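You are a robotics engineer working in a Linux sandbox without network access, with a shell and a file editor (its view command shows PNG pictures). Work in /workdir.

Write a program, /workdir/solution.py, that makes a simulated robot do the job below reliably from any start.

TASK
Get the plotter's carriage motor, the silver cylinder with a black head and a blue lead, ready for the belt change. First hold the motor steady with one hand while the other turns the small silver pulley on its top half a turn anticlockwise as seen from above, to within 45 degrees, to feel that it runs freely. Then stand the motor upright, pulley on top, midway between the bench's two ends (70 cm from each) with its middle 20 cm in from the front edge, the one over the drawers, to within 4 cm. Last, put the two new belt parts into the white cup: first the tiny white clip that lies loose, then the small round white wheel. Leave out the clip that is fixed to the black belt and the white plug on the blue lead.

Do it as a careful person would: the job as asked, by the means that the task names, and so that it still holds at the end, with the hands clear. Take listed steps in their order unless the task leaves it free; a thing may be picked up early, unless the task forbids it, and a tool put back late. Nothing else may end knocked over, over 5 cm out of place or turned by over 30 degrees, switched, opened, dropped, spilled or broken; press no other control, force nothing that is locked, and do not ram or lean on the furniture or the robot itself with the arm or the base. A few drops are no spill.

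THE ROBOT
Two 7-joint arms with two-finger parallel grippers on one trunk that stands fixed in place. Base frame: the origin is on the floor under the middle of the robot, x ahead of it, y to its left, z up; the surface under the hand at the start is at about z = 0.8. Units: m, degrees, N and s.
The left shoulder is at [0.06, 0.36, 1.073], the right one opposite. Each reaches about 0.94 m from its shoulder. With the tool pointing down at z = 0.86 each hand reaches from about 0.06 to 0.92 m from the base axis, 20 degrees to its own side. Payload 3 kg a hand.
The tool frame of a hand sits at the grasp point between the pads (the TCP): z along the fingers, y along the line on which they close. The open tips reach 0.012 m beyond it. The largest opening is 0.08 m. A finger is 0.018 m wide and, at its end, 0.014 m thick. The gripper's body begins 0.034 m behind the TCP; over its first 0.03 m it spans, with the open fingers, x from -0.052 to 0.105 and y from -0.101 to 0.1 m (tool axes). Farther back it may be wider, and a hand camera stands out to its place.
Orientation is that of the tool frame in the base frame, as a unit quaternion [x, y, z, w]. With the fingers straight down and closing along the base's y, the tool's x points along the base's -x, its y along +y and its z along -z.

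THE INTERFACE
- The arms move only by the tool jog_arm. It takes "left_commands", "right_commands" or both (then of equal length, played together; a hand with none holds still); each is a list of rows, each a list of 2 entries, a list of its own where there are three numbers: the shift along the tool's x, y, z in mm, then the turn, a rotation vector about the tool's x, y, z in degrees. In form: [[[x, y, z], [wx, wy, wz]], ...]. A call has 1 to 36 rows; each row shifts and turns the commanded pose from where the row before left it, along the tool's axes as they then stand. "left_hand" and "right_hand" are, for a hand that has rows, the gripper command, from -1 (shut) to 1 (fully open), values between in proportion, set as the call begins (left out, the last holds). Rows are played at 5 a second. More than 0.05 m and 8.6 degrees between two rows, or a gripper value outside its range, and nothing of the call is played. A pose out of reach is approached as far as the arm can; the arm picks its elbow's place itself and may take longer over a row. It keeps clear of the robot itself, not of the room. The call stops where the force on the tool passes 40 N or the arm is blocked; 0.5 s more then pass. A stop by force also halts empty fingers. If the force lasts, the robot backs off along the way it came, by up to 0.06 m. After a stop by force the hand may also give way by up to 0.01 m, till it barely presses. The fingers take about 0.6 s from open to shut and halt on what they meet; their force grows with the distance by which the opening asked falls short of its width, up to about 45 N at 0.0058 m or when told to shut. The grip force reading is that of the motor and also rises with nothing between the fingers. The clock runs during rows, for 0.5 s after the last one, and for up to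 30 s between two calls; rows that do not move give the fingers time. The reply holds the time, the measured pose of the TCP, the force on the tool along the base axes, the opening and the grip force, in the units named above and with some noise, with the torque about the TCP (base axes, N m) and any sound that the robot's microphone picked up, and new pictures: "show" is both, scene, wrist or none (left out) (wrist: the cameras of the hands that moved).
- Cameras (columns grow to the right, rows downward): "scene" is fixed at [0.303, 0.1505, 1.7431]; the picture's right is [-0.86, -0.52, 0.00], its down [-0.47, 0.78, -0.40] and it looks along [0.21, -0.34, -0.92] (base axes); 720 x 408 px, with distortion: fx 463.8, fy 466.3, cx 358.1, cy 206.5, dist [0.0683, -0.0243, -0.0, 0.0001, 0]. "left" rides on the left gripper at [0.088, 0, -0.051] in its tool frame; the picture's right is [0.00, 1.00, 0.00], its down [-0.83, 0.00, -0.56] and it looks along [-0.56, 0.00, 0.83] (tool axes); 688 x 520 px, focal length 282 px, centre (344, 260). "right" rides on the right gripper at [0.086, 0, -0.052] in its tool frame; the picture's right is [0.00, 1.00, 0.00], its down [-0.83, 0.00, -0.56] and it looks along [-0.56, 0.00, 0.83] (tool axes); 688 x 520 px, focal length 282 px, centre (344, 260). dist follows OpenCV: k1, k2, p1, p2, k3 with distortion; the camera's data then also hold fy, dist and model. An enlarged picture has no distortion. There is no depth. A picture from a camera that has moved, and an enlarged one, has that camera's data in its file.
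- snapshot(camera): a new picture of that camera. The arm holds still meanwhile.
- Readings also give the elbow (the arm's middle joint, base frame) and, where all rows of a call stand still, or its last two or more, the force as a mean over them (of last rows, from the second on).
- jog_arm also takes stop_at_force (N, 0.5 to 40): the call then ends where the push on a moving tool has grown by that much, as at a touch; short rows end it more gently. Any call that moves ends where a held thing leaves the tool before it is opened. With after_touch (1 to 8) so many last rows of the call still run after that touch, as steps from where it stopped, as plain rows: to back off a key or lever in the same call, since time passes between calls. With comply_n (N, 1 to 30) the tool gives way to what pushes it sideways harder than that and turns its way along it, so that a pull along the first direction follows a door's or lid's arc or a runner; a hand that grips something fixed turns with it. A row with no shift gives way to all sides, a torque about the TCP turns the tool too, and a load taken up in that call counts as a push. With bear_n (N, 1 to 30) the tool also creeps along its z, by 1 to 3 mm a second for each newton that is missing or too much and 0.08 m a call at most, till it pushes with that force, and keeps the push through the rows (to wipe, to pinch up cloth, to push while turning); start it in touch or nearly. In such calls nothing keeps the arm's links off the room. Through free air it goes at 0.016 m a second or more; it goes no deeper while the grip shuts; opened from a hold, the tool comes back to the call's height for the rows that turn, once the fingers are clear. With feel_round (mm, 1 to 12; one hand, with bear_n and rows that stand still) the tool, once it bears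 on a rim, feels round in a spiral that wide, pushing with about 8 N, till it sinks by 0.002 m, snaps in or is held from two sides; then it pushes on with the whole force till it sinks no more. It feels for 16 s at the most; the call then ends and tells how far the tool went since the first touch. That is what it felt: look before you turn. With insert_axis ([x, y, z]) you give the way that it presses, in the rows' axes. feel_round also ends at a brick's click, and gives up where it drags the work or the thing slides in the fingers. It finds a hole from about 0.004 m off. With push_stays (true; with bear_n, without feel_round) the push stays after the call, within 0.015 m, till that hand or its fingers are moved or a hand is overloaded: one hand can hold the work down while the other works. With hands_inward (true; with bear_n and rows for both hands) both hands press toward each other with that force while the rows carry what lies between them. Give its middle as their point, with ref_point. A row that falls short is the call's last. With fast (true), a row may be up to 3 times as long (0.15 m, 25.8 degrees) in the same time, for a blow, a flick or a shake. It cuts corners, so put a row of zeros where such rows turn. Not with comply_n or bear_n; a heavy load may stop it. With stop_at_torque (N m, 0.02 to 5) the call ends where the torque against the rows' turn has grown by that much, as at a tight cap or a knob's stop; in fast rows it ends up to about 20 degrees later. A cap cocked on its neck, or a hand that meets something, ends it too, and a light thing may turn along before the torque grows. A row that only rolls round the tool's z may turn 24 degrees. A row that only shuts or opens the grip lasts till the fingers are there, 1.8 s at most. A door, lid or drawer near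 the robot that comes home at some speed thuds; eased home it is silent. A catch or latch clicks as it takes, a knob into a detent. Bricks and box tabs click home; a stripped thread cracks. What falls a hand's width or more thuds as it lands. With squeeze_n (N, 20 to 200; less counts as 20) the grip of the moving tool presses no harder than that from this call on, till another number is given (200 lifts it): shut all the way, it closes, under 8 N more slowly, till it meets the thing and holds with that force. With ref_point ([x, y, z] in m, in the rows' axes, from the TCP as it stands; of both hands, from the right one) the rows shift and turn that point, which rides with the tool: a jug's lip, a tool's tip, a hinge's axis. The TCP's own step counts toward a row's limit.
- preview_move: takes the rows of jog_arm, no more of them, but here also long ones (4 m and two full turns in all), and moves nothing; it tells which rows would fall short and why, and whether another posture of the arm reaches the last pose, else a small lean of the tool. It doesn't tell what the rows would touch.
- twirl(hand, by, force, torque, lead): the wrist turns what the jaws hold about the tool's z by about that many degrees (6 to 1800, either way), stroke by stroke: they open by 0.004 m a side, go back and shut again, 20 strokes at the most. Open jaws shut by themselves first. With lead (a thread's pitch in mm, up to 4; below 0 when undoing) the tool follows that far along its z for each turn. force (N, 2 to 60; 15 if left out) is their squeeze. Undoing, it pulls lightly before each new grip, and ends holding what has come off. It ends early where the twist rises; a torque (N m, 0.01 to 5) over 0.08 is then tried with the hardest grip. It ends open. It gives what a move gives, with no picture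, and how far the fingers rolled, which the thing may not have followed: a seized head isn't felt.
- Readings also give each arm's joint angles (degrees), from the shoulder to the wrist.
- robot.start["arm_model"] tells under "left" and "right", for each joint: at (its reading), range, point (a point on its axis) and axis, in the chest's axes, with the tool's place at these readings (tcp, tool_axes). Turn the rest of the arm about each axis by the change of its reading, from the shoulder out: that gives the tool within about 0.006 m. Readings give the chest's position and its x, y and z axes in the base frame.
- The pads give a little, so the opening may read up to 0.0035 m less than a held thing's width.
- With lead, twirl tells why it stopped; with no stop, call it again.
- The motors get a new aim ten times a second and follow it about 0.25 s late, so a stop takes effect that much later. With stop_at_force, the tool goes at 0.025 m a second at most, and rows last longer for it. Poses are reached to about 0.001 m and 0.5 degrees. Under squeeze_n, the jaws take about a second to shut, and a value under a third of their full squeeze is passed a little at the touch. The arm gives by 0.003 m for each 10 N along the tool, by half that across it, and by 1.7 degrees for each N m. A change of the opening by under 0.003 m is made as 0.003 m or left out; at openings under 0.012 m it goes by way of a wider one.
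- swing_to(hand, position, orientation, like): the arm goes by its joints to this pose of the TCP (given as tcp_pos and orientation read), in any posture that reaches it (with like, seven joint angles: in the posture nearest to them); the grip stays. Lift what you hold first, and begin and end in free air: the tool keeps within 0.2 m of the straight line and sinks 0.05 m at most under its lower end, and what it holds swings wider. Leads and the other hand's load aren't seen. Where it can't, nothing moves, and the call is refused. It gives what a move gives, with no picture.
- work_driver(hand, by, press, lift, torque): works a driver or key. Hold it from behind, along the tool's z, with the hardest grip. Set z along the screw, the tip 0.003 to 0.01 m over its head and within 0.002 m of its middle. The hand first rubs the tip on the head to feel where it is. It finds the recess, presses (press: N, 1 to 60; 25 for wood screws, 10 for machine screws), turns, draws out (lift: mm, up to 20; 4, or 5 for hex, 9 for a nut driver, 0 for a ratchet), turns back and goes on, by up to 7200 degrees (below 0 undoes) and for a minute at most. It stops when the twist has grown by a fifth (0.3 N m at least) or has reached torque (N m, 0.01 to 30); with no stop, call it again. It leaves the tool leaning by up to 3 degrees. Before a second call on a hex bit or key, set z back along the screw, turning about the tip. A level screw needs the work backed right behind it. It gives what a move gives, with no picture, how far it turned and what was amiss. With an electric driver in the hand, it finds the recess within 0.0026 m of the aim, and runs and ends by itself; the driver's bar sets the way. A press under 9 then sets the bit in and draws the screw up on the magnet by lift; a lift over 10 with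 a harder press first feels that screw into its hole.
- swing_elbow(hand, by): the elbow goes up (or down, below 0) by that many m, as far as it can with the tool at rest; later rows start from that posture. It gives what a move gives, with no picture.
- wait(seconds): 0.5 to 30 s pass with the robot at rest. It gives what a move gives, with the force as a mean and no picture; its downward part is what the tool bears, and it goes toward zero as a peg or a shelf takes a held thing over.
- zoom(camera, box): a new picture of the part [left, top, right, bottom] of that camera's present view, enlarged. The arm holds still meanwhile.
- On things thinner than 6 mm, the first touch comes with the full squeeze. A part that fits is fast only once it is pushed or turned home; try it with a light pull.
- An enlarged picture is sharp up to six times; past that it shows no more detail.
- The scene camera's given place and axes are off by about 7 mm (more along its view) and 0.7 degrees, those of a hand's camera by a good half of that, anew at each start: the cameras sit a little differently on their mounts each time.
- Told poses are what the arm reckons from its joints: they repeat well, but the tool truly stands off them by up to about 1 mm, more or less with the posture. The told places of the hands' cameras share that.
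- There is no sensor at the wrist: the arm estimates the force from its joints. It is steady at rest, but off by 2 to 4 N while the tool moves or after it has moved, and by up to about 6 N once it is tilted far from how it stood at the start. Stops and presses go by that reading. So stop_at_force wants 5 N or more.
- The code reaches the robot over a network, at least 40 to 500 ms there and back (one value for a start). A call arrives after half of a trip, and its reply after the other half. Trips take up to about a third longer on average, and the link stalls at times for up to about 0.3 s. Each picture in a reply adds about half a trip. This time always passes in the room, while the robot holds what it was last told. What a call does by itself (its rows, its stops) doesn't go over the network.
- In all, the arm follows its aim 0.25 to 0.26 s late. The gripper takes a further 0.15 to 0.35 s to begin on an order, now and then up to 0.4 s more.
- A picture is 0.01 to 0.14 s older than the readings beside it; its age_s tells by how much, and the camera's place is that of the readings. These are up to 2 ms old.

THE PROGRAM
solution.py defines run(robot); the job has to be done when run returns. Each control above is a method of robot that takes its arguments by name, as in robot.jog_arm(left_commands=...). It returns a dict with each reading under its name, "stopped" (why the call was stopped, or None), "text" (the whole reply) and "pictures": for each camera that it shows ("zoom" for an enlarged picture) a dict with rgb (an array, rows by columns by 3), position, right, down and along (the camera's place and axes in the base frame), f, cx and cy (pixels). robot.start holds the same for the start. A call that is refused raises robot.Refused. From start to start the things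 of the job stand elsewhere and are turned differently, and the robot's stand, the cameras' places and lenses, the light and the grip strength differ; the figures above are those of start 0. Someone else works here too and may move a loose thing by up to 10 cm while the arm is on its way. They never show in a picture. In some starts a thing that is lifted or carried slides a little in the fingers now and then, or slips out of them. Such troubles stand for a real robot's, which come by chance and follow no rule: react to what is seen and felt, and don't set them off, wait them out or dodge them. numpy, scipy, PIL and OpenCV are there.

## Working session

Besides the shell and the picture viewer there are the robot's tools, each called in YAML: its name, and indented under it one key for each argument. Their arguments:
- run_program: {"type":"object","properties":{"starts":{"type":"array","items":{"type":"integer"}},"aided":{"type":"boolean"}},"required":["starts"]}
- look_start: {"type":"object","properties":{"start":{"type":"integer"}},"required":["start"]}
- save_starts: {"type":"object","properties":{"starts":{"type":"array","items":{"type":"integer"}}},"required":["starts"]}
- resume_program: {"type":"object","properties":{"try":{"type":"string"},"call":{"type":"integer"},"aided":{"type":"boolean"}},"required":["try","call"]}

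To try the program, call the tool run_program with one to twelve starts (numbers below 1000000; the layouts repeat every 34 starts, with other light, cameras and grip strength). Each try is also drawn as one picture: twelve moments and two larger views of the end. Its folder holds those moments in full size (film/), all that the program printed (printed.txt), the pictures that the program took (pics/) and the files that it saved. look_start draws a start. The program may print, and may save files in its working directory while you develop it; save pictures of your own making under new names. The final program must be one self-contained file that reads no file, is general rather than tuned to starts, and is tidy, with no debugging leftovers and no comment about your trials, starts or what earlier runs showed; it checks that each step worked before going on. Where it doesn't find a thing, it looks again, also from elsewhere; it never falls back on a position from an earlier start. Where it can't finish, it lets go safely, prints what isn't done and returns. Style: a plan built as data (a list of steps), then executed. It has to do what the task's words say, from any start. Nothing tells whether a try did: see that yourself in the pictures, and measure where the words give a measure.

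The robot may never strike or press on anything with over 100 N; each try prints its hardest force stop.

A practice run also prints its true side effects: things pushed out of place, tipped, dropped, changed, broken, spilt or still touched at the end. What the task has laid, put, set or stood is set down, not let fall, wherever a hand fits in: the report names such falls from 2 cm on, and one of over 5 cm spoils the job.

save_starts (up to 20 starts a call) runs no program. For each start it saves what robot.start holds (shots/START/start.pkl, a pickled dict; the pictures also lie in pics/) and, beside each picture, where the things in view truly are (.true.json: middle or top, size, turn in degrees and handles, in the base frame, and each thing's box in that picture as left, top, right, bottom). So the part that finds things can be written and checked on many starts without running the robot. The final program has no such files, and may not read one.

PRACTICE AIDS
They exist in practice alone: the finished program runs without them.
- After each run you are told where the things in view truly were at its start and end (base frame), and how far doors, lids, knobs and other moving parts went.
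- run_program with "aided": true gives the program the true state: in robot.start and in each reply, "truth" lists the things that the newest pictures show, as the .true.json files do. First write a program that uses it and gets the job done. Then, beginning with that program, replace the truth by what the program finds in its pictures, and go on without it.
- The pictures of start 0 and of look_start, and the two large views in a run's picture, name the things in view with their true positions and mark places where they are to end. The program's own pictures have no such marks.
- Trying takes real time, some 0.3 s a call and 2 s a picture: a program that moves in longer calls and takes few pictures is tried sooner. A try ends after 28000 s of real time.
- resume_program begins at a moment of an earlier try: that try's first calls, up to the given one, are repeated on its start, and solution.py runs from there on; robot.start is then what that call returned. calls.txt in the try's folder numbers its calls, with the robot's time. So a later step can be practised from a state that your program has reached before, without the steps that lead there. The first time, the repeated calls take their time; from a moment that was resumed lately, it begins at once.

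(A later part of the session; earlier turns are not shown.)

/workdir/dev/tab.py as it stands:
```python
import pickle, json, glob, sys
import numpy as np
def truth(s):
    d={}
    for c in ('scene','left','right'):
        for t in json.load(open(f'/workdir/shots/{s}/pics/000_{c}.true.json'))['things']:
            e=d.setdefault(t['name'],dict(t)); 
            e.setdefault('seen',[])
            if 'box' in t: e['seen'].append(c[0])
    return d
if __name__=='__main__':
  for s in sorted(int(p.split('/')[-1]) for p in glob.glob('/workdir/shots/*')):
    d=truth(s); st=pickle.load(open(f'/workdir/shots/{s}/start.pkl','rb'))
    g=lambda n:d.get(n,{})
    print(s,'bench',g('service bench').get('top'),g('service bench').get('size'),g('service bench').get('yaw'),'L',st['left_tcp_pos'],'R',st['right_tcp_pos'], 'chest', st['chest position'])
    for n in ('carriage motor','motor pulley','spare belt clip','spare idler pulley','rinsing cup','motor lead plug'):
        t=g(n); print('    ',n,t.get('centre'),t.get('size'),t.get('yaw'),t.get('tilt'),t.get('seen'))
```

```bash
cd /workdir/dev; cat > tab2.py <<'E'
from tab import *
for s in range(40):
    d=truth(s); b=np.array(d['service bench']['top'][:2])
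    def f(n):
        t=d.get(n)
        if not t: return '      none       '
        c=np.array(t['centre'][:2])-b
        return f"({c[0]:+.3f},{c[1]:+.3f},{t.get('yaw',0):+4.0f})"
    print(f"{s:2d}",b,'M',f('carriage motor'),'clip',f('spare belt clip'),'whl',f('spare idler pulley'),'cup',f('rinsing cup'),'plug',f('motor lead plug'))
names=set()
for s in range(40): names|=set(truth(s))
print(names)
E
python3 tab2.py
python3 - <<'E'
import cv2, numpy as np
for k in range(3):
    rows=[]
    for r in range(4):
        rows.append(np.hstack([cv2.imread(f'/workdir/shots/{k*12+r*3+c}/pics/000_scene.png') for c in range(3)]))
    cv2.imwrite(f'/workdir/dev/m{k}.png',np.vstack(rows))
E
```

```text
 0 [ 0.62 -0.03] M (-0.015,-0.055,-109) clip (-0.067,-0.336,-165) whl (-0.107,+0.192,-149) cup (-0.162,-0.295, +50) plug (-0.119,+0.123, +71)
 1 [ 0.67 -0.03] M (-0.022,-0.036, -90) clip (-0.095,-0.132, -97) whl (-0.133,+0.227,-104) cup (+0.055,-0.170, -80) plug (-0.178,+0.099, +90)
 2 [ 0.72 -0.03] M (-0.023,-0.036, -90) clip (+0.063,-0.044, -44) whl (-0.109,+0.306, +42) cup (-0.086,-0.220, -44) plug (-0.178,+0.099, +90)
 3 [0.72 0.02] M (-0.022,-0.036, -90) clip (-0.164,-0.298, -82) whl (-0.137,+0.213, -67) cup (-0.053,-0.314, +41) plug (-0.178,+0.099, +90)
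 4 [ 0.67 -0.08] M (-0.022,-0.036, -90) clip (+0.093,-0.203,+134) whl (-0.108,+0.163, -40) cup (-0.148,-0.225,-114) plug (-0.178,+0.099, +90)
 5 [ 0.67 -0.03] M (-0.023,-0.036, -90) clip (+0.048,-0.044,  +9) whl (-0.115,+0.086, +30) cup (-0.010,-0.230, +88) plug (-0.178,+0.099, +90)
 6 [ 0.67 -0.03] M (-0.022,-0.036, -90) clip (-0.080,-0.380,  +9) whl (-0.118,+0.287,-166) cup (-0.137,-0.272,-116) plug       none       
 7 [ 0.67 -0.08] M (-0.024,-0.014, -95) clip (-0.048,-0.220,+166) whl (-0.106,+0.289, +21) cup (-0.196,-0.118, +80) plug (-0.166,+0.135, +84)
 8 [ 0.67 -0.03] M (-0.044,-0.054,-104) clip (-0.204,+0.034, +66) whl (-0.113,+0.150, -31) cup (-0.147,-0.274, +55) plug (-0.163,+0.114, +76)
 9 [ 0.62 -0.03] M (-0.022,-0.036, -90) clip (-0.160,-0.329, +20) whl (-0.134,+0.082,+167) cup (-0.053,-0.214,-176) plug (-0.178,+0.099, +90)
10 [ 0.62 -0.03] M (-0.023,-0.036, -90) clip (-0.134,-0.278,-172) whl (-0.139,+0.170,+112) cup (-0.052,-0.278, +79) plug       none       
11 [0.67 0.02] M (-0.022,-0.036, -90) clip (-0.077,-0.202,+162) whl (-0.113,+0.146, -35) cup (+0.084,-0.146,-163) plug (-0.178,+0.099, +90)
12 [0.67 0.02] M (-0.022,-0.036, -90) clip (-0.190,-0.366, +94) whl (-0.111,+0.258, -19) cup (-0.100,-0.336, +19) plug (-0.178,+0.099, +90)
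13 [ 0.62 -0.03] M (-0.029,+0.035, -88) clip (-0.041,-0.320, -34) whl (-0.132,+0.114, -47) cup (-0.047,-0.226,-115) plug (-0.189,+0.164, +92)
14 [0.67 0.02] M (-0.018,-0.018, -97) clip (-0.096,-0.104,-172) whl (-0.134,+0.249,+132) cup (+0.068,-0.200,+123) plug (-0.155,+0.137, +82)
15 [ 0.62 -0.03] M (-0.022,-0.036, -90) clip (+0.042,-0.110,+164) whl (-0.123,+0.245,+123) cup (-0.185,-0.179, -96) plug (-0.178,+0.099, +90)
16 [0.62 0.02] M (-0.021,-0.057,-156) clip (-0.136,-0.312,  -2) whl (-0.103,+0.268,-119) cup (-0.202,-0.228,-148) plug (+0.038,+0.140, +24)
17 [ 0.67 -0.03] M (-0.038,-0.001,-120) clip (-0.178,-0.240, +38) whl (-0.126,+0.299,-168) cup (+0.000,-0.322, -18) plug (-0.104,+0.194, +59)
18 [0.62 0.02] M (-0.022,-0.036, -90) clip (+0.086,-0.057, -69) whl (-0.117,+0.274, -29) cup (-0.168,-0.277, +26) plug (-0.178,+0.099, +90)
19 [ 0.62 -0.03] M (-0.023,-0.036, -90) clip (-0.174,-0.110, +65) whl (-0.101,+0.184, +44) cup (-0.131,-0.326, +22) plug (-0.178,+0.099, +90)
20 [ 0.72 -0.03] M (-0.022,-0.005, -72) clip (-0.025,-0.356,-128) whl (-0.110,+0.273,-156) cup (-0.089,-0.258,-148) plug (-0.212,+0.074,+108)
21 [ 0.72 -0.08] M (-0.017,+0.017, -95) clip (-0.046,-0.384, +15) whl (-0.131,+0.104,-175) cup (-0.119,-0.291, -86) plug (-0.159,+0.166, +84)
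22 [0.67 0.02] M (-0.025,+0.002, -90) clip (+0.111,-0.266,-137) whl (-0.133,+0.178,-147) cup (-0.128,-0.261, +89) plug (-0.179,+0.139, +89)
23 [0.67 0.02] M (-0.022,-0.036, -90) clip (+0.093,-0.126, -28) whl (-0.119,+0.098,  -2) cup (-0.106,-0.285,+139) plug (-0.178,+0.099, +90)
24 [ 0.67 -0.03] M (-0.023,-0.036, -90) clip (-0.122,-0.081,-136) whl (-0.114,+0.095, -65) cup (+0.059,-0.183, +92) plug (-0.178,+0.099, +90)
25 [ 0.72 -0.03] M (-0.031,+0.012,-111) clip (-0.012,-0.318,-163) whl (-0.108,+0.249,+164) cup (-0.048,-0.224,-109) plug (-0.127,+0.194, +69)
26 [ 0.67 -0.03] M (-0.022,-0.036, -90) clip (-0.006,-0.311, -70) whl (-0.117,+0.170, -98) cup (-0.119,-0.268,+179) plug (-0.178,+0.099, +90)
27 [ 0.67 -0.03] M (-0.022,-0.036, -90) clip (-0.056,-0.379, -17) whl (-0.119,+0.106, -15) cup (-0.129,-0.271,+114) plug (-0.179,+0.098, +88)
28 [ 0.72 -0.03] M (-0.043,-0.049,-103) clip (-0.136,-0.126,  +4) whl (-0.120,+0.314,+109) cup (+0.024,-0.307,+108) plug (-0.163,+0.118, +77)
29 [ 0.62 -0.03] M (-0.022,-0.036, -90) clip (-0.049,-0.257, -63) whl (-0.130,+0.098, -88) cup (-0.009,-0.164,+128) plug (-0.178,+0.099, +90)
30 [ 0.72 -0.03] M (-0.022,-0.036, -90) clip (-0.196,-0.299,-141) whl (-0.114,+0.275, -80) cup (-0.107,-0.260, -87) plug (-0.178,+0.099, +90)
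31 [0.67 0.02] M (-0.022,-0.036, -90) clip (+0.053,-0.100, +54) whl (-0.102,+0.297, +53) cup (-0.065,-0.292, +14) plug (-0.178,+0.099, +90)
32 [ 0.72 -0.08] M (-0.022,-0.036, -90) clip (-0.181,-0.204,+165) whl (-0.102,+0.294,+174) cup (-0.178,-0.319, +82) plug (-0.178,+0.099, +90)
33 [ 0.72 -0.03] M (-0.022,-0.036, -90) clip (+0.098,-0.173,-102) whl (-0.115,+0.310, -25) cup (-0.040,-0.270,-157) plug (-0.178,+0.099, +90)
34 [ 0.62 -0.03] M (-0.015,-0.055,-109) clip (-0.067,-0.336,-165) whl (-0.107,+0.192,-149) cup (-0.162,-0.295, +50) plug (-0.119,+0.123, +71)
35 [ 0.67 -0.03] M (-0.023,-0.036, -90) clip (-0.095,-0.132, -97) whl (-0.133,+0.227,-104) cup (+0.055,-0.170, -80) plug (-0.178,+0.099, +90)
36 [ 0.72 -0.03] M (-0.022,-0.036, -90) clip (+0.063,-0.044, -44) whl (-0.109,+0.306, +42) cup (-0.086,-0.220, -44) plug (-0.178,+0.099, +90)
37 [0.72 0.02] M (-0.022,-0.036, -90) clip (-0.164,-0.298, -82) whl (-0.137,+0.213, -67) cup (-0.053,-0.314, +41) plug (-0.178,+0.099, +90)
38 [ 0.67 -0.08] M (-0.023,-0.036, -90) clip (+0.093,-0.203,+134) whl (-0.108,+0.163, -40) cup (-0.148,-0.225,-114) plug (-0.178,+0.099, +90)
39 [ 0.67 -0.03] M (-0.023,-0.036, -90) clip (+0.048,-0.044,  +9) whl (-0.115,+0.086, +30) cup (-0.010,-0.230, +88) plug (-0.178,+0.099, +90)
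{'lid', 'felt oiler', 'motor lead', 'carriage motor', 'motor pulley', 'tester power switch', 'cover screw', 'rinsing cup', 'middle bench drawer', 'volts dial', 'left mount screw', 'right mount screw', 'motor lead plug', 'spare idler pulley', 'right bench drawer', 'spare belt clip', 'service bench', 'rear mount screw', 'dusting brush', 'tension spring', 'motor tester', 'sponge', 'star screwdriver', 'foam swab'}
```

View /workdir/dev/m0.png

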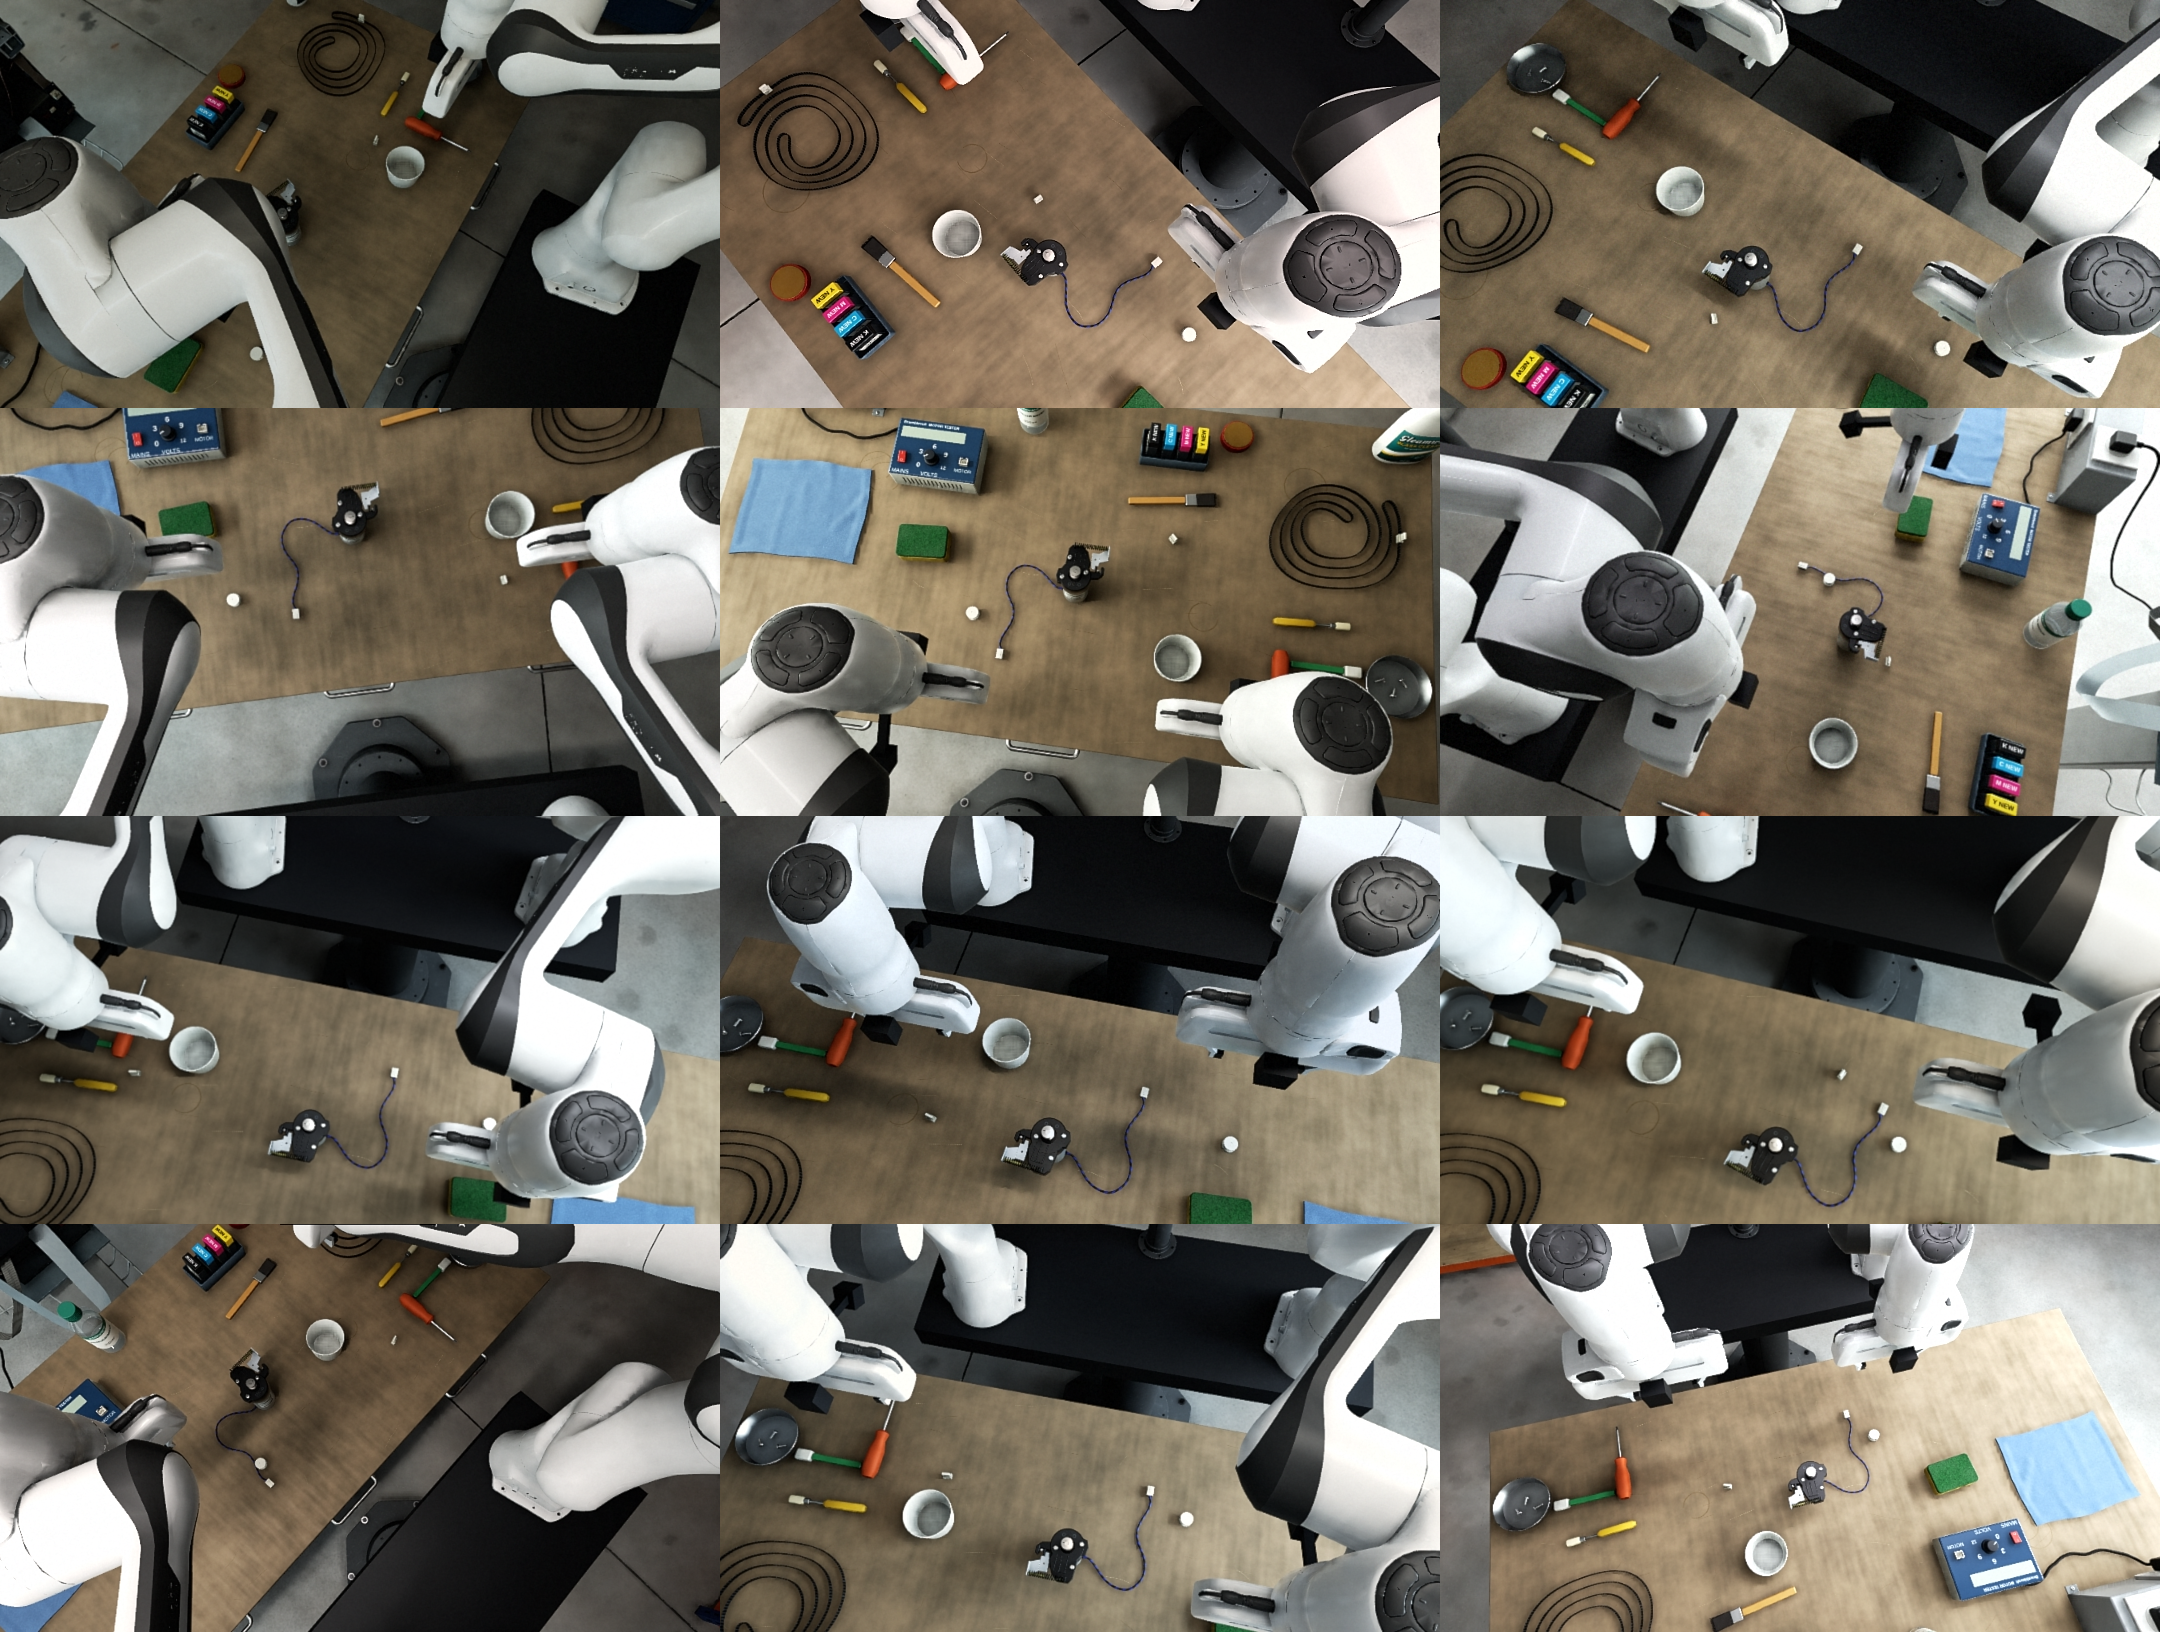

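```bash
cd /workdir/dev; python3 - <<'E'
import cv2, numpy as np
rows=[]
for r in [(1,5,8),(9,16,24)]:
    rows.append(np.hstack([cv2.imread(f'/workdir/shots/{s}/pics/000_left.png') for s in r]))
rows.append(np.hstack([cv2.imread(f'/workdir/shots/{s}/pics/000_right.png') for s in (5,6,12)]))
cv2.imwrite(f'/workdir/dev/m0.png',np.vstack(rows))
E
python3 - <<'E'
import pickle
for s in range(0,40,3):
    st=pickle.load(open(f'/workdir/shots/{s}/start.pkl','rb'))
    print(s,[(c,st['pictures'][c]['rgb'].shape[:2],st['pictures'][c]['f'],st['pictures'][c]['cx'], 'dist' in st['pictures'][c]) for c in ('left','right','scene')], st['pictures']['left']['position']-st['left_tcp_pos'],st['pictures']['left']['along'], st['left_orientation'],st['right_orientation'])
E
```

```text
0 [('left', (520, 688), 282.4, 344.0, False), ('right', (520, 688), 282.4, 344.0, False), ('scene', (408, 720), 463.8, 358.1, True)] [-8.7e-02 -1.0e-04  5.0e-02] [ 0.5637  0.     -0.826 ] [0.0, 1.0, 0.0, 0.0] [0.0, 1.0, 0.0, 0.0]
3 [('left', (520, 688), 282.4, 344.0, False), ('right', (520, 688), 282.4, 344.0, False), ('scene', (408, 720), 538.9, 358.1, True)] [-0.0861  0.0005  0.0506] [ 0.5631  0.0015 -0.8264] [0.0, 1.0, 0.0, 0.0] [0.0, 1.0, 0.0, 0.0]
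6 [('left', (520, 688), 282.4, 344.0, False), ('right', (520, 688), 282.4, 344.0, False), ('scene', (408, 720), 538.9, 358.1, True)] [-0.0858  0.0005  0.0505] [ 5.618e-01  7.000e-04 -8.273e-01] [-0.001, 1.0, -0.001, -0.001] [0.0, 1.0, 0.0, 0.0]
9 [('left', (520, 688), 282.4, 344.0, False), ('right', (520, 688), 282.4, 344.0, False), ('scene', (408, 720), 410.7, 358.1, True)] [-0.0862 -0.0008  0.0491] [ 0.5621  0.0009 -0.827 ] [0.001, 1.0, 0.0, 0.0] [0.0, 1.0, 0.0, 0.0]
12 [('left', (520, 688), 282.4, 344.0, False), ('right', (520, 688), 282.4, 344.0, False), ('scene', (408, 720), 457.3, 358.1, True)] [-0.087   0.0005  0.0505] [ 5.617e-01  1.000e-04 -8.273e-01] [0.0, 1.0, 0.0, 0.0] [0.0, 1.0, -0.001, 0.0]
15 [('left', (520, 688), 282.4, 344.0, False), ('right', (520, 688), 282.4, 344.0, False), ('scene', (408, 720), 538.9, 358.1, True)] [-0.0869  0.0006  0.0507] [ 0.5627  0.0016 -0.8267] [0.0, 1.0, 0.0, 0.0] [0.001, 1.0, 0.0, 0.0]
18 [('left', (520, 688), 282.4, 344.0, False), ('right', (520, 688), 282.4, 344.0, False), ('scene', (408, 720), 431.9, 358.1, True)] [-0.0868  0.0003  0.0507] [ 5.625e-01  1.000e-04 -8.268e-01] [0.0, 1.0, 0.0, 0.0] [0.0, 1.0, 0.0, 0.0]
21 [('left', (520, 688), 282.4, 344.0, False), ('right', (520, 688), 282.4, 344.0, False), ('scene', (408, 720), 538.9, 358.1, True)] [-0.0856 -0.0003  0.0509] [ 5.637e-01 -1.000e-04 -8.260e-01] [0.0, 1.0, 0.0, 0.0] [0.0, 1.0, 0.0, 0.0]
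24 [('left', (520, 688), 282.4, 344.0, False), ('right', (520, 688), 282.4, 344.0, False), ('scene', (408, 720), 457.5, 358.1, True)] [-0.0853 -0.0002  0.0508] [ 0.5601  0.0009 -0.8285] [0.0, 1.0, 0.0, 0.0] [0.0, 1.0, 0.0, 0.001]
27 [('left', (520, 688), 282.4, 344.0, False), ('right', (520, 688), 282.4, 344.0, False), ('scene', (408, 720), 538.9, 358.1, True)] [-0.0862  0.0008  0.0506] [ 5.626e-01 -8.000e-04 -8.267e-01] [0.001, 1.0, 0.0, 0.0] [0.0, 1.0, 0.0, 0.0]
30 [('left', (520, 688), 282.4, 344.0, False), ('right', (520, 688), 282.4, 344.0, False), ('scene', (408, 720), 538.9, 358.1, True)] [-0.0866  0.0006  0.0506] [ 5.625e-01 -6.000e-04 -8.267e-01] [0.001, 1.0, 0.0, 0.0] [-0.001, 1.0, -0.001, 0.0]
33 [('left', (520, 688), 282.4, 344.0, False), ('right', (520, 688), 282.4, 344.0, False), ('scene', (408, 720), 538.9, 358.1, True)] [-0.0862  0.0004  0.0508] [ 0.5622  0.0009 -0.8269] [0.0, 1.0, 0.0, 0.0] [0.0, 1.0, 0.0, 0.0]
36 [('left', (520, 688), 282.4, 344.0, False), ('right', (520, 688), 282.4, 344.0, False), ('scene', (408, 720), 433.6, 358.1, True)] [-0.0871 -0.0007  0.0505] [ 0.5621  0.0022 -0.8271] [0.0, 1.0, 0.0, 0.0] [0.0, 1.0, 0.0, 0.0]
39 [('left', (520, 688), 282.4, 344.0, False), ('right', (520, 688), 282.4, 344.0, False), ('scene', (408, 720), 526.1, 358.1, True)] [-0.0867  0.001   0.0504] [ 5.626e-01  7.000e-04 -8.267e-01] [0.0, 1.0, 0.0, 0.0] [0.0, 1.0, 0.0, 0.0]
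```

View /workdir/dev/m0.png

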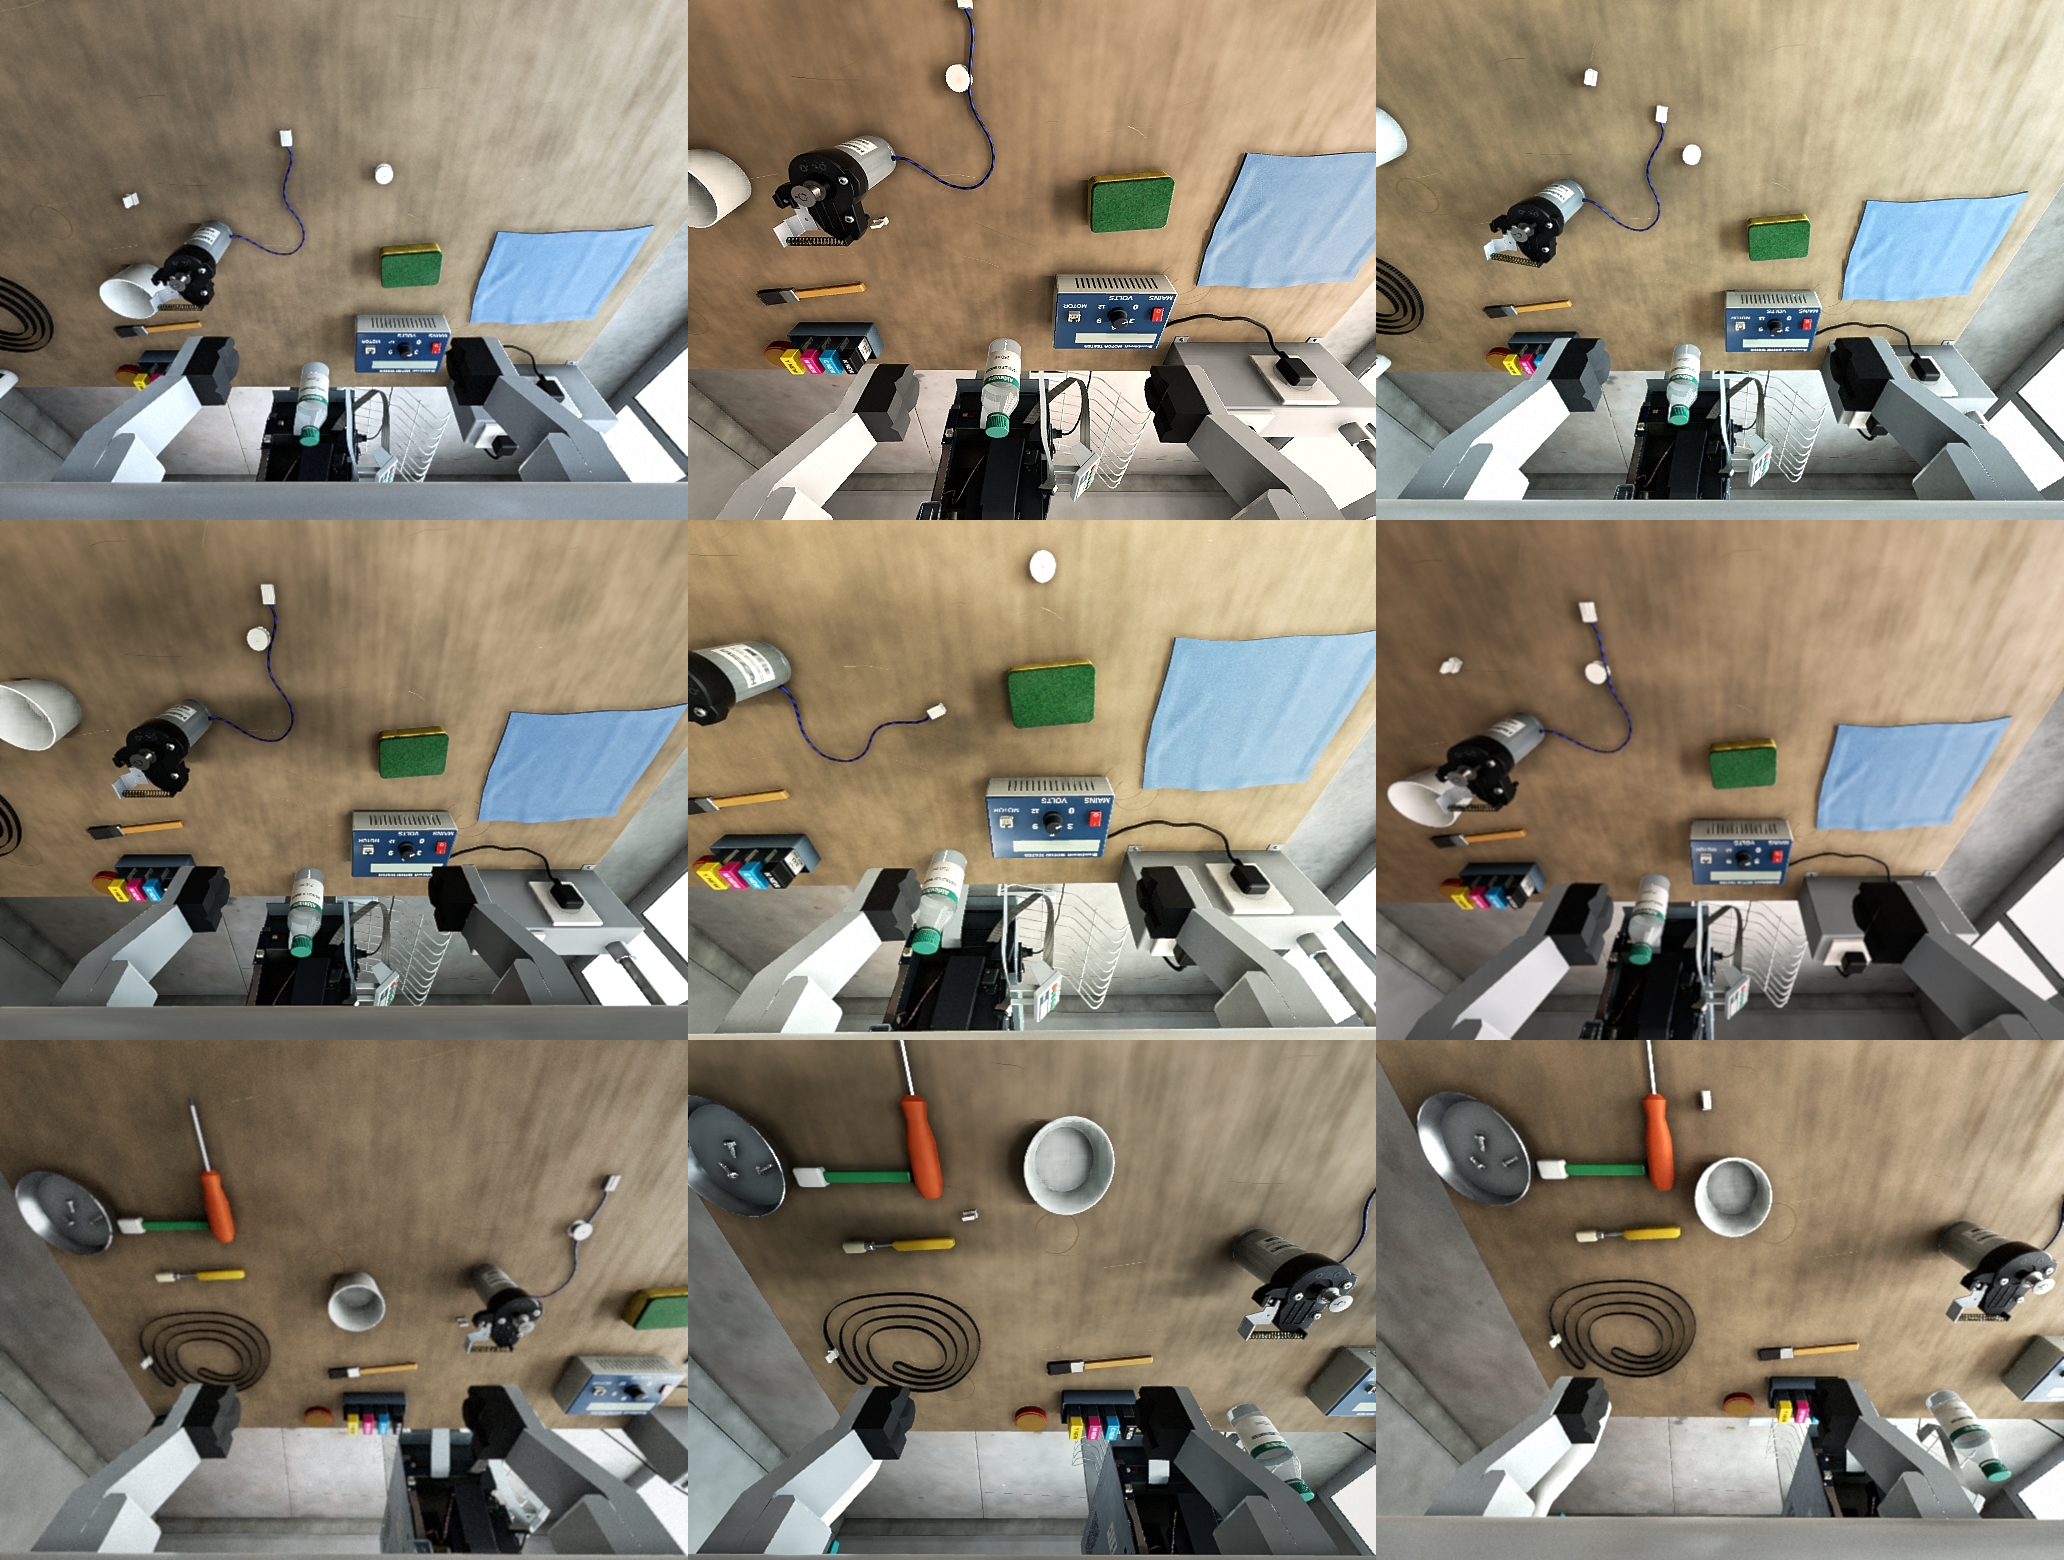

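```bash
cd /workdir/dev; cat > base.py <<'E'
import numpy as np, cv2, pickle, time
from scipy.spatial.transform import Rotation as Rot
np.set_printoptions(precision=4, suppress=True, linewidth=160)
def unit(v):
    v=np.asarray(v,float); return v/np.linalg.norm(v)
def rz(a): return Rot.from_euler('z',a,degrees=True).as_matrix()
def ry(a): return Rot.from_euler('y',a,degrees=True).as_matrix()
def rx(a): return Rot.from_euler('x',a,degrees=True).as_matrix()
DOWN=np.diag([-1.,1.,-1.])
class H:
    def __init__(s,robot):
        s.r=robot; s.last=robot.start; s.n=0
    def pose(s,h):
        return np.array(s.last[h+'_tcp_pos']), Rot.from_quat(s.last[h+'_orientation']).as_matrix()
    def rows(s,p0,R0,p1,R1,step=0.04,turn=7.5):
        w=Rot.from_matrix(R0.T@R1).as_rotvec(degrees=True)
        n=max(1,int(np.ceil(max(np.linalg.norm(p1-p0)/step,np.linalg.norm(w)/turn))))
        out=[];R=R0;d=(p1-p0)/n
        for i in range(n):
            out.append([(R.T@d*1000).tolist(),(w/n).tolist()]); R=R@Rot.from_rotvec(w/n,degrees=True).as_matrix()
        return out
    def go(s,h,p,R=None,step=0.04,turn=7.5,**kw):
        p0,R0=s.pose(h)
        if R is None: R=R0
        rows=s.rows(p0,R0,np.array(p,float),R,step,turn)
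        for i in range(0,len(rows),36):
            s.last=s.r.jog_arm(**{h+'_commands':rows[i:i+36]},**kw)
            if s.last['stopped']: break
        p2,R2=s.pose(h)
        print(h,'go',np.array(p),'err',(p2-p)*1000,'ang %.2f'%np.degrees(Rot.from_matrix(R2.T@R).magnitude()),s.last['stopped'],'F',s.last[h+'_ft_force'],'q',s.last[h+'_joint angles'],'w',s.last[h+'_width'],'t',s.last['clock'])
        return s.last
    def grip(s,h,v,n=3,**kw):
        s.last=s.r.jog_arm(**{h+'_commands':[[[0,0,0],[0,0,0]]]*n,h+'_hand':v},**kw)
        print(h,'grip',v,s.last[h+'_width'],s.last[h+'_gripper_force'],s.last[h+'_ft_force'],s.last['stopped'])
        return s.last
    def save(s,name,obj):
        pickle.dump(obj,open(name+'.pkl','wb'))
    def snap(s,c,name):
        r=s.r.snapshot(camera=c); s.save(name,r); return r
    def zoom(s,c,box,name):
        r=s.r.zoom(camera=c,box=[int(b) for b in box]); s.save(name,r); return r
def proj(pic,P):
    d=np.asarray(P,float)-pic['position']
    z=d@pic['along']
    return np.stack([pic['cx']+pic['f']*(d@pic['right'])/z,pic['cy']+pic['f']*(d@pic['down'])/z],-1)
def things(rep):
    t=rep['truth']
    return t
E
cat > ex1.py <<'E'
def run(robot):
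    h=H(robot)
    print(robot.start['truth'])
    print([m for m in dir(robot) if not m.startswith('_')])
    ax=np.array([0.595,-0.071,0.86])
    h.go('left',[0.5,0.35,1.15],DOWN)
    # camera straight down over motor
    R=DOWN@ry(34.2)
    print(R, R@np.array([-.56,0,.83]))
    cam=np.array([0.087,0,-0.051])
    for i,(c,RR) in enumerate([([0.595,-0.071,1.12],R)]):
        r=h.go('right',np.array(c)-RR@cam,RR,show='both'); h.save('top',r)
        print(r['text'])
        u=proj(r['pictures']['right'],[0.605,-0.085,0.91])
        z=h.zoom('right',[u[0]-90,u[1]-90,u[0]+90,u[1]+90],'ztop'); print(z['text']); print({k:(v if k!='rgb' else v.shape) for k,v in z['pictures']['zoom'].items()})
    # side views
    for i,(yaw,c) in enumerate([(0,[0.40,-0.071,0.95]),(60,[0.50,-0.24,0.95])]):
        RR=rz(yaw)@DOWN@ry(-25)
        c=np.array(c)+[0,0,0.03]
        r=h.go('right',c-RR@cam+[0,0,0.1],RR)
        r=h.go('right',c-RR@cam,RR,show='both'); h.save(f'side{i}',r)
        u=proj(r['pictures']['right'],[0.6,-0.078,0.87])
        z=h.zoom('right',[u[0]-100,u[1]-100,u[0]+100,u[1]+100],f'zside{i}')
        r=h.go('right',c-RR@cam+[0,0,0.1],RR)
    h.go('right',[0.55,-0.15,1.05],DOWN)
    RR=rz(-90)@DOWN@ry(-50)
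    r=h.go('left',[0.55,0.2,1.1],RR,show='both'); h.save('hand',r)
    h.go('right',[0.55,-0.15,1.05],rz(80)@DOWN)
    h.snap('left','hand2')
    h.go('right',[0.55,-0.15,1.05],rz(-80)@DOWN)
    h.snap('left','hand3')
E
cat base.py ex1.py > ../solution.py
```

```text
(no output)
```

run_program:
  starts: [0]
  aided: true

```text
start 0: the program ran to its end; ended at 31 s after 17 calls; force stops 0; side effects: none; picture: runs/003_start0/film.png
truly, at the start (base frame, m): carriage motor middle [0.605, -0.085, 0.859], turned -109.0 degrees; motor pulley middle [0.595, -0.071, 0.92], turned to -0.0 degrees (shut 0.0, open 360.0); service bench top [0.62, -0.03, 0.8], turned -90.0 degrees; spare belt clip middle [0.553, -0.366, 0.81], turned -165.0 degrees; rinsing cup middle [0.458, -0.325, 0.828], turned 50.0 degrees; spare idler pulley middle [0.513, 0.162, 0.807], turned -149.0 degrees; left mount screw middle [0.596, -0.048, 0.908], turned -109.0 degrees; star screwdriver middle [0.434, -0.45, 0.813], turned -90.0 degrees; rear mount screw middle [0.628, -0.067, 0.908], turned -109.0 degrees; right mount screw middle [0.595, -0.09, 0.908], turned -109.0 degrees; tension spring middle [0.637, -0.11, 0.912], turned -109.0 degrees; motor lead plug middle [0.501, 0.093, 0.806], turned 71.0 degrees; sponge middle [0.635, 0.25, 0.816]; foam swab middle [0.497, -0.533, 0.806], turned -90.0 degrees; motor lead middle [0.607, 0.035, 0.803]; felt oiler middle [0.578, -0.505, 0.807], turned -87.0 degrees
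truly, at the end (base frame, m): carriage motor middle [0.605, -0.085, 0.859], turned -109.0 degrees; motor pulley middle [0.595, -0.071, 0.92], turned to -0.0 degrees (shut 0.0, open 360.0); service bench top [0.62, -0.03, 0.8], turned -90.0 degrees; spare belt clip middle [0.553, -0.366, 0.81], turned -165.0 degrees; rinsing cup middle [0.458, -0.325, 0.828], turned 50.0 degrees; spare idler pulley middle [0.513, 0.162, 0.807], turned -149.0 degrees; right mount screw middle [0.595, -0.09, 0.908], turned -109.0 degrees; tension spring middle [0.637, -0.11, 0.912], turned -109.0 degrees; left mount screw middle [0.596, -0.048, 0.908], turned -109.0 degrees; rear mount screw middle [0.628, -0.067, 0.908], turned -109.0 degrees; sponge middle [0.635, 0.25, 0.816]; motor lead middle [0.607, 0.035, 0.803]; motor lead plug middle [0.501, 0.093, 0.806], turned 71.0 degrees; volts dial middle [0.794, 0.255, 0.861], turned to 0.0 degrees (shut 0.0, open 240.0); dusting brush middle [0.795, -0.222, 0.804], turned -82.0 degrees; tester power switch middle [0.789, 0.311, 0.855], turned to -12.0 degrees (shut -12.0, open 12.0)
truly, parts that move: motor pulley turns from 0 (shut) to 360 (open) degrees: -0 at the start, -0 to -0 on the way, -0 at the end; tester power switch turns from -12 (shut) to 12 (open) degrees: -12 at the start, -12 to -12 on the way, -12 at the end; middle bench drawer slides from 0 (shut) to 330 (open) mm: 0 at the start, 0 to 0 on the way, 0 at the end; volts dial turns from 0 (shut) to 240 (open) degrees: 0 at the start, 0 to 0 on the way, 0 at the end
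[0.09, -0.08, -0.03]
left_width: 0.0799
left_gripper_force: 0.1
left_joint angles: [9.0, -21.5, -6.8, 129.4, -2.6, 72.0, 3.5]
left_elbow: [0.0222, 0.3761, 1.397]
right_tcp_pos: [0.6378, -0.0726, 1.0299]
right_orientation: [0.0, 0.956, 0.0, -0.293]
right_ft_force: [1.0, -1.4, 0.7]
right_torque: [0.03, 0.1, -0.22]
right_width: 0.0799
right_gripper_force: 0.0
right_joint angles: [16.2, 45.8, 10.4, 55.3, 7.1, 110.4, 26.2]
right_elbow: [0.328, -0.2669, 1.235]
right joints allow a turn about the tool's z of: [100.0, -250.0]
chest position: [-0.0003, 0.0001, 1.0729]
chest axes: [[1.0, 0.0001, 0.0001], [-0.0001, 1.0, 0.0], [-0.0001, 0.0, 1.0]]
2.89 times; it has an f, cx and cy of its own
{'position': array([ 0.5946, -0.0719,  1.1219]), 'right': array([0.0019, 1.    , 0.0014]), 'down': array([ 1.    , -0.0019,  0.004 ]), 'along': array([ 0.004 ,  0.0014, -1.    ]), 'f': 815.7, 'cx': 396.0, 'cy': 225.3, 'age_s': 0.119, 'rgb': (520, 688, 3)}
right go [ 0.5004 -0.071   1.0705] err [ 1.1977  1.2    -0.6461] ang 0.12 None F [-1.6, 0.5, 0.1] q [20.6, -11.5, 14.7, 138.1, -20.5, 34.1, 50.5] w 0.0799 t 8.8
right go [ 0.5004 -0.071   0.9705] err [-0.4023  0.5     0.1539] ang 0.13 None F [-1.4, 0.8, -0.5] q [16.4, -1.0, 16.7, 142.0, -37.9, 21.7, 66.4] w 0.0799 t 10.0
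right go [ 0.5004 -0.071   1.0705] err [ 0.0977 -0.2     0.1539] ang 0.23 None F [-0.3, 1.0, -0.8] q [19.6, -11.9, 15.6, 138.4, -20.0, 34.2, 50.5] w 0.0799 t 11.7
right go [ 0.5502 -0.153   1.0705] err [ 0.0988  1.149  -0.4461] ang 0.15 None F [-0.3, 2.3, -1.2] q [37.2, -10.5, -16.6, 136.5, 22.0, 36.1, -55.7] w 0.0799 t 14.1
right go [ 0.5502 -0.153   0.9705] err [ 0.1988 -1.351   0.5539] ang 0.16 None F [-2.0, 1.1, 0.4] q [39.7, 0.0, -17.3, 140.3, 38.9, 24.3, -71.1] w 0.0799 t 15.3
right go [ 0.5502 -0.153   1.0705] err [-0.1012 -0.451  -0.3461] ang 0.15 None F [0.0, 1.2, -0.7] q [36.4, -10.7, -15.8, 136.7, 21.9, 36.0, -55.4] w 0.0799 t 16.9
right go [ 0.55 -0.15  1.05] err [-0.2  0.6  0.1] ang 0.43 None F [-0.9, -0.3, 0.9] q [29.1, -1.1, -5.7, 123.0, -0.3, 58.3, 23.4] w 0.0799 t 19.3
left go [0.55 0.2  1.1 ] err [0.8 0.  0.7] ang 0.36 None F [-2.4, 0.8, 0.8] q [41.7, -9.2, -36.5, 130.1, 51.4, 63.4, -111.7] w 0.0799 t 22.7
right go [ 0.55 -0.15  1.05] err [ 0.3 -0.2 -0.6] ang 0.29 None F [-0.5, -0.1, -0.6] q [28.6, -1.3, -5.4, 123.5, -0.2, 57.5, -56.5] w 0.0799 t 25.7
right go [ 0.55 -0.15  1.05] err [ 0.2  0.1 -0.7] ang 0.37 None F [0.0, 1.0, -1.5] q [25.3, -1.0, -2.1, 123.1, 0.0, 58.2, 103.4] w 0.0799 t 30.9
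```

```bash
cd /workdir/runs/003_start0; ls . pics film; head -c 2500 printed.txt; cat calls.txt | cut -c1-200
```

```text
.:
calls.txt
film
film.png
hand.pkl
hand2.pkl
hand3.pkl
pics
printed.txt
side0.pkl
side1.pkl
solution.py
top.pkl
zside0.pkl
zside1.pkl
ztop.pkl

film:
00_0s.png
01_5s.png
02_5s.png
03_10s.png
04_10s.png
05_15s.png
06_15s.png
07_23s.png
08_23s.png
09_31s.png
10_31s.png
11_31s.png

pics:
000_left.json
000_left.png
000_right.json
000_right.png
000_scene.json
000_scene.png
002_right.json
002_right.png
002_scene.json
002_scene.png
003_zoom.json
003_zoom.png
005_right.json
005_right.png
005_scene.json
005_scene.png
006_zoom.json
006_zoom.png
009_right.json
009_right.png
009_scene.json
009_scene.png
010_zoom.json
010_zoom.png
013_left.json
013_left.png
013_scene.json
013_scene.png
015_left.json
015_left.png
018_left.json
018_left.png
[{'name': 'carriage motor', 'centre': [0.605, -0.085, 0.859], 'size': [0.088, 0.085, 0.118], 'yaw': -109.0, 'tilt': 0, 'foot_top_z': [0.8, 0.917]}, {'name': 'motor pulley', 'centre': [0.595, -0.071, 0.92], 'moves': 'turns', 'axis': [0.0, 0.0, 1.0], 'pivot': [0.595, -0.071, 0.92], 'now': -0.0, 'shut_open': [0.0, 360.0]}, {'name': 'service bench', 'top': [0.62, -0.03, 0.8], 'size': [1.36, 0.64], 'yaw': -90.0}, {'name': 'spare belt clip', 'centre': [0.553, -0.366, 0.81], 'size': [0.009, 0.016, 0.021], 'yaw': -165.0, 'tilt': 0, 'foot_top_z': [0.8, 0.821]}, {'name': 'rinsing cup', 'centre': [0.458, -0.325, 0.828], 'size': [0.084, 0.082, 0.055], 'yaw': 50.0, 'tilt': 0, 'foot_top_z': [0.8, 0.855]}, {'name': 'spare idler pulley', 'centre': [0.513, 0.162, 0.807], 'size': [0.024, 0.024, 0.014], 'yaw': -149.0, 'tilt': 0, 'foot_top_z': [0.8, 0.814]}, {'name': 'left mount screw', 'centre': [0.596, -0.048, 0.908], 'size': [0.008, 0.009, 0.003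], 'yaw': -109.0, 'tilt': 0, 'foot_top_z': [0.906, 0.909]}, {'name': 'star screwdriver', 'centre': [0.434, -0.45, 0.813], 'size': [0.027, 0.027, 0.168], 'yaw': -90.0, 'tilt': 90, 'foot_top_z': [0.8, 0.827]}, {'name': 'rear mount screw', 'centre': [0.628, -0.067, 0.908], 'size': [0.008, 0.009, 0.003], 'yaw': -109.0, 'tilt': 0, 'foot_top_z': [0.906, 0.909]}, {'name': 'right mount screw', 'centre': [0.595, -0.09, 0.908], 'size': [0.008, 0.009, 0.003], 'yaw': -109.0, 'tilt': 0, 'foot_top_z': [0.906, 0.909]}, {'name': 'tension spring', 'centre': [0.637, -0.11, 0.912], 'size': [0.056, 0.01, 0.009], 'yaw': -109.0, 'tilt': 0, 'foot_top_z': [0.908, 0.917]}, {'name': 'motor lead plug', 'centre': [0.501, 0.093, 0.806], 'size': [0.012, 0.012, 0.018], 'yaw': 71.0, 'tilt': 90, 'foot_top_z': [0.8, 0.812]}, {'name': 'sponge', 'centre': [0.635, 0.25, 0.816], 'corners': [[0.669, 0.208, 0.803], [0.661, 0.297, 0.803], [0.601, 0.292, 0.817], [0.609, 0.203, 0.829]], 'top_z': 0.832}, {'name': 'foam swab', 'centre': [0.497, -0.533, 0.806], 'size': [0.125, 0.02, 0.014], 'yaw': -90.0, 'tilt': 1, 'foot_top_z': [0.798, 0.815]}, {'name': 'motor lead', 'centre': [0.607, 0.035, 0.803], 'corners': [[0.666, 0.019, 0.802], [0.518, 0.091, 0.804], [0.51, 0.09, 0.805], [0.603, -0.047, 0.812]], 'top_z': 0.812}, {'name': 'felt oiler', 'centre': [0.578, -0.505, 0.807], 'size': [0.14, 0.014, 0.014], 'yaw': -87.0, 'tilt': 0, 'foot_top_z': [0.8, 0.814]}]
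['Refused', 'start']
left go [0.5  0.35 1.15] err [-0.3  0.3  0.1] ang 0.28 None F [-0.4, -0.9, 1.3] q [9.0, -21.7, -6.8, 1 1.9 s jog_arm
2 5.3 s jog_arm
3 5.7 s zoom
4 8.8 s jog_arm
5 10.0 s jog_arm
6 10.2 s zoom
7 11.7 s jog_arm
8 14.1 s jog_arm
9 15.3 s jog_arm
10 15.6 s zoom
11 16.9 s jog_arm
12 19.3 s jog_arm
13 22.7 s jog_arm
14 25.7 s jog_arm
15 25.8 s snapshot
16 30.9 s jog_arm
17 31.0 s snapshot
```

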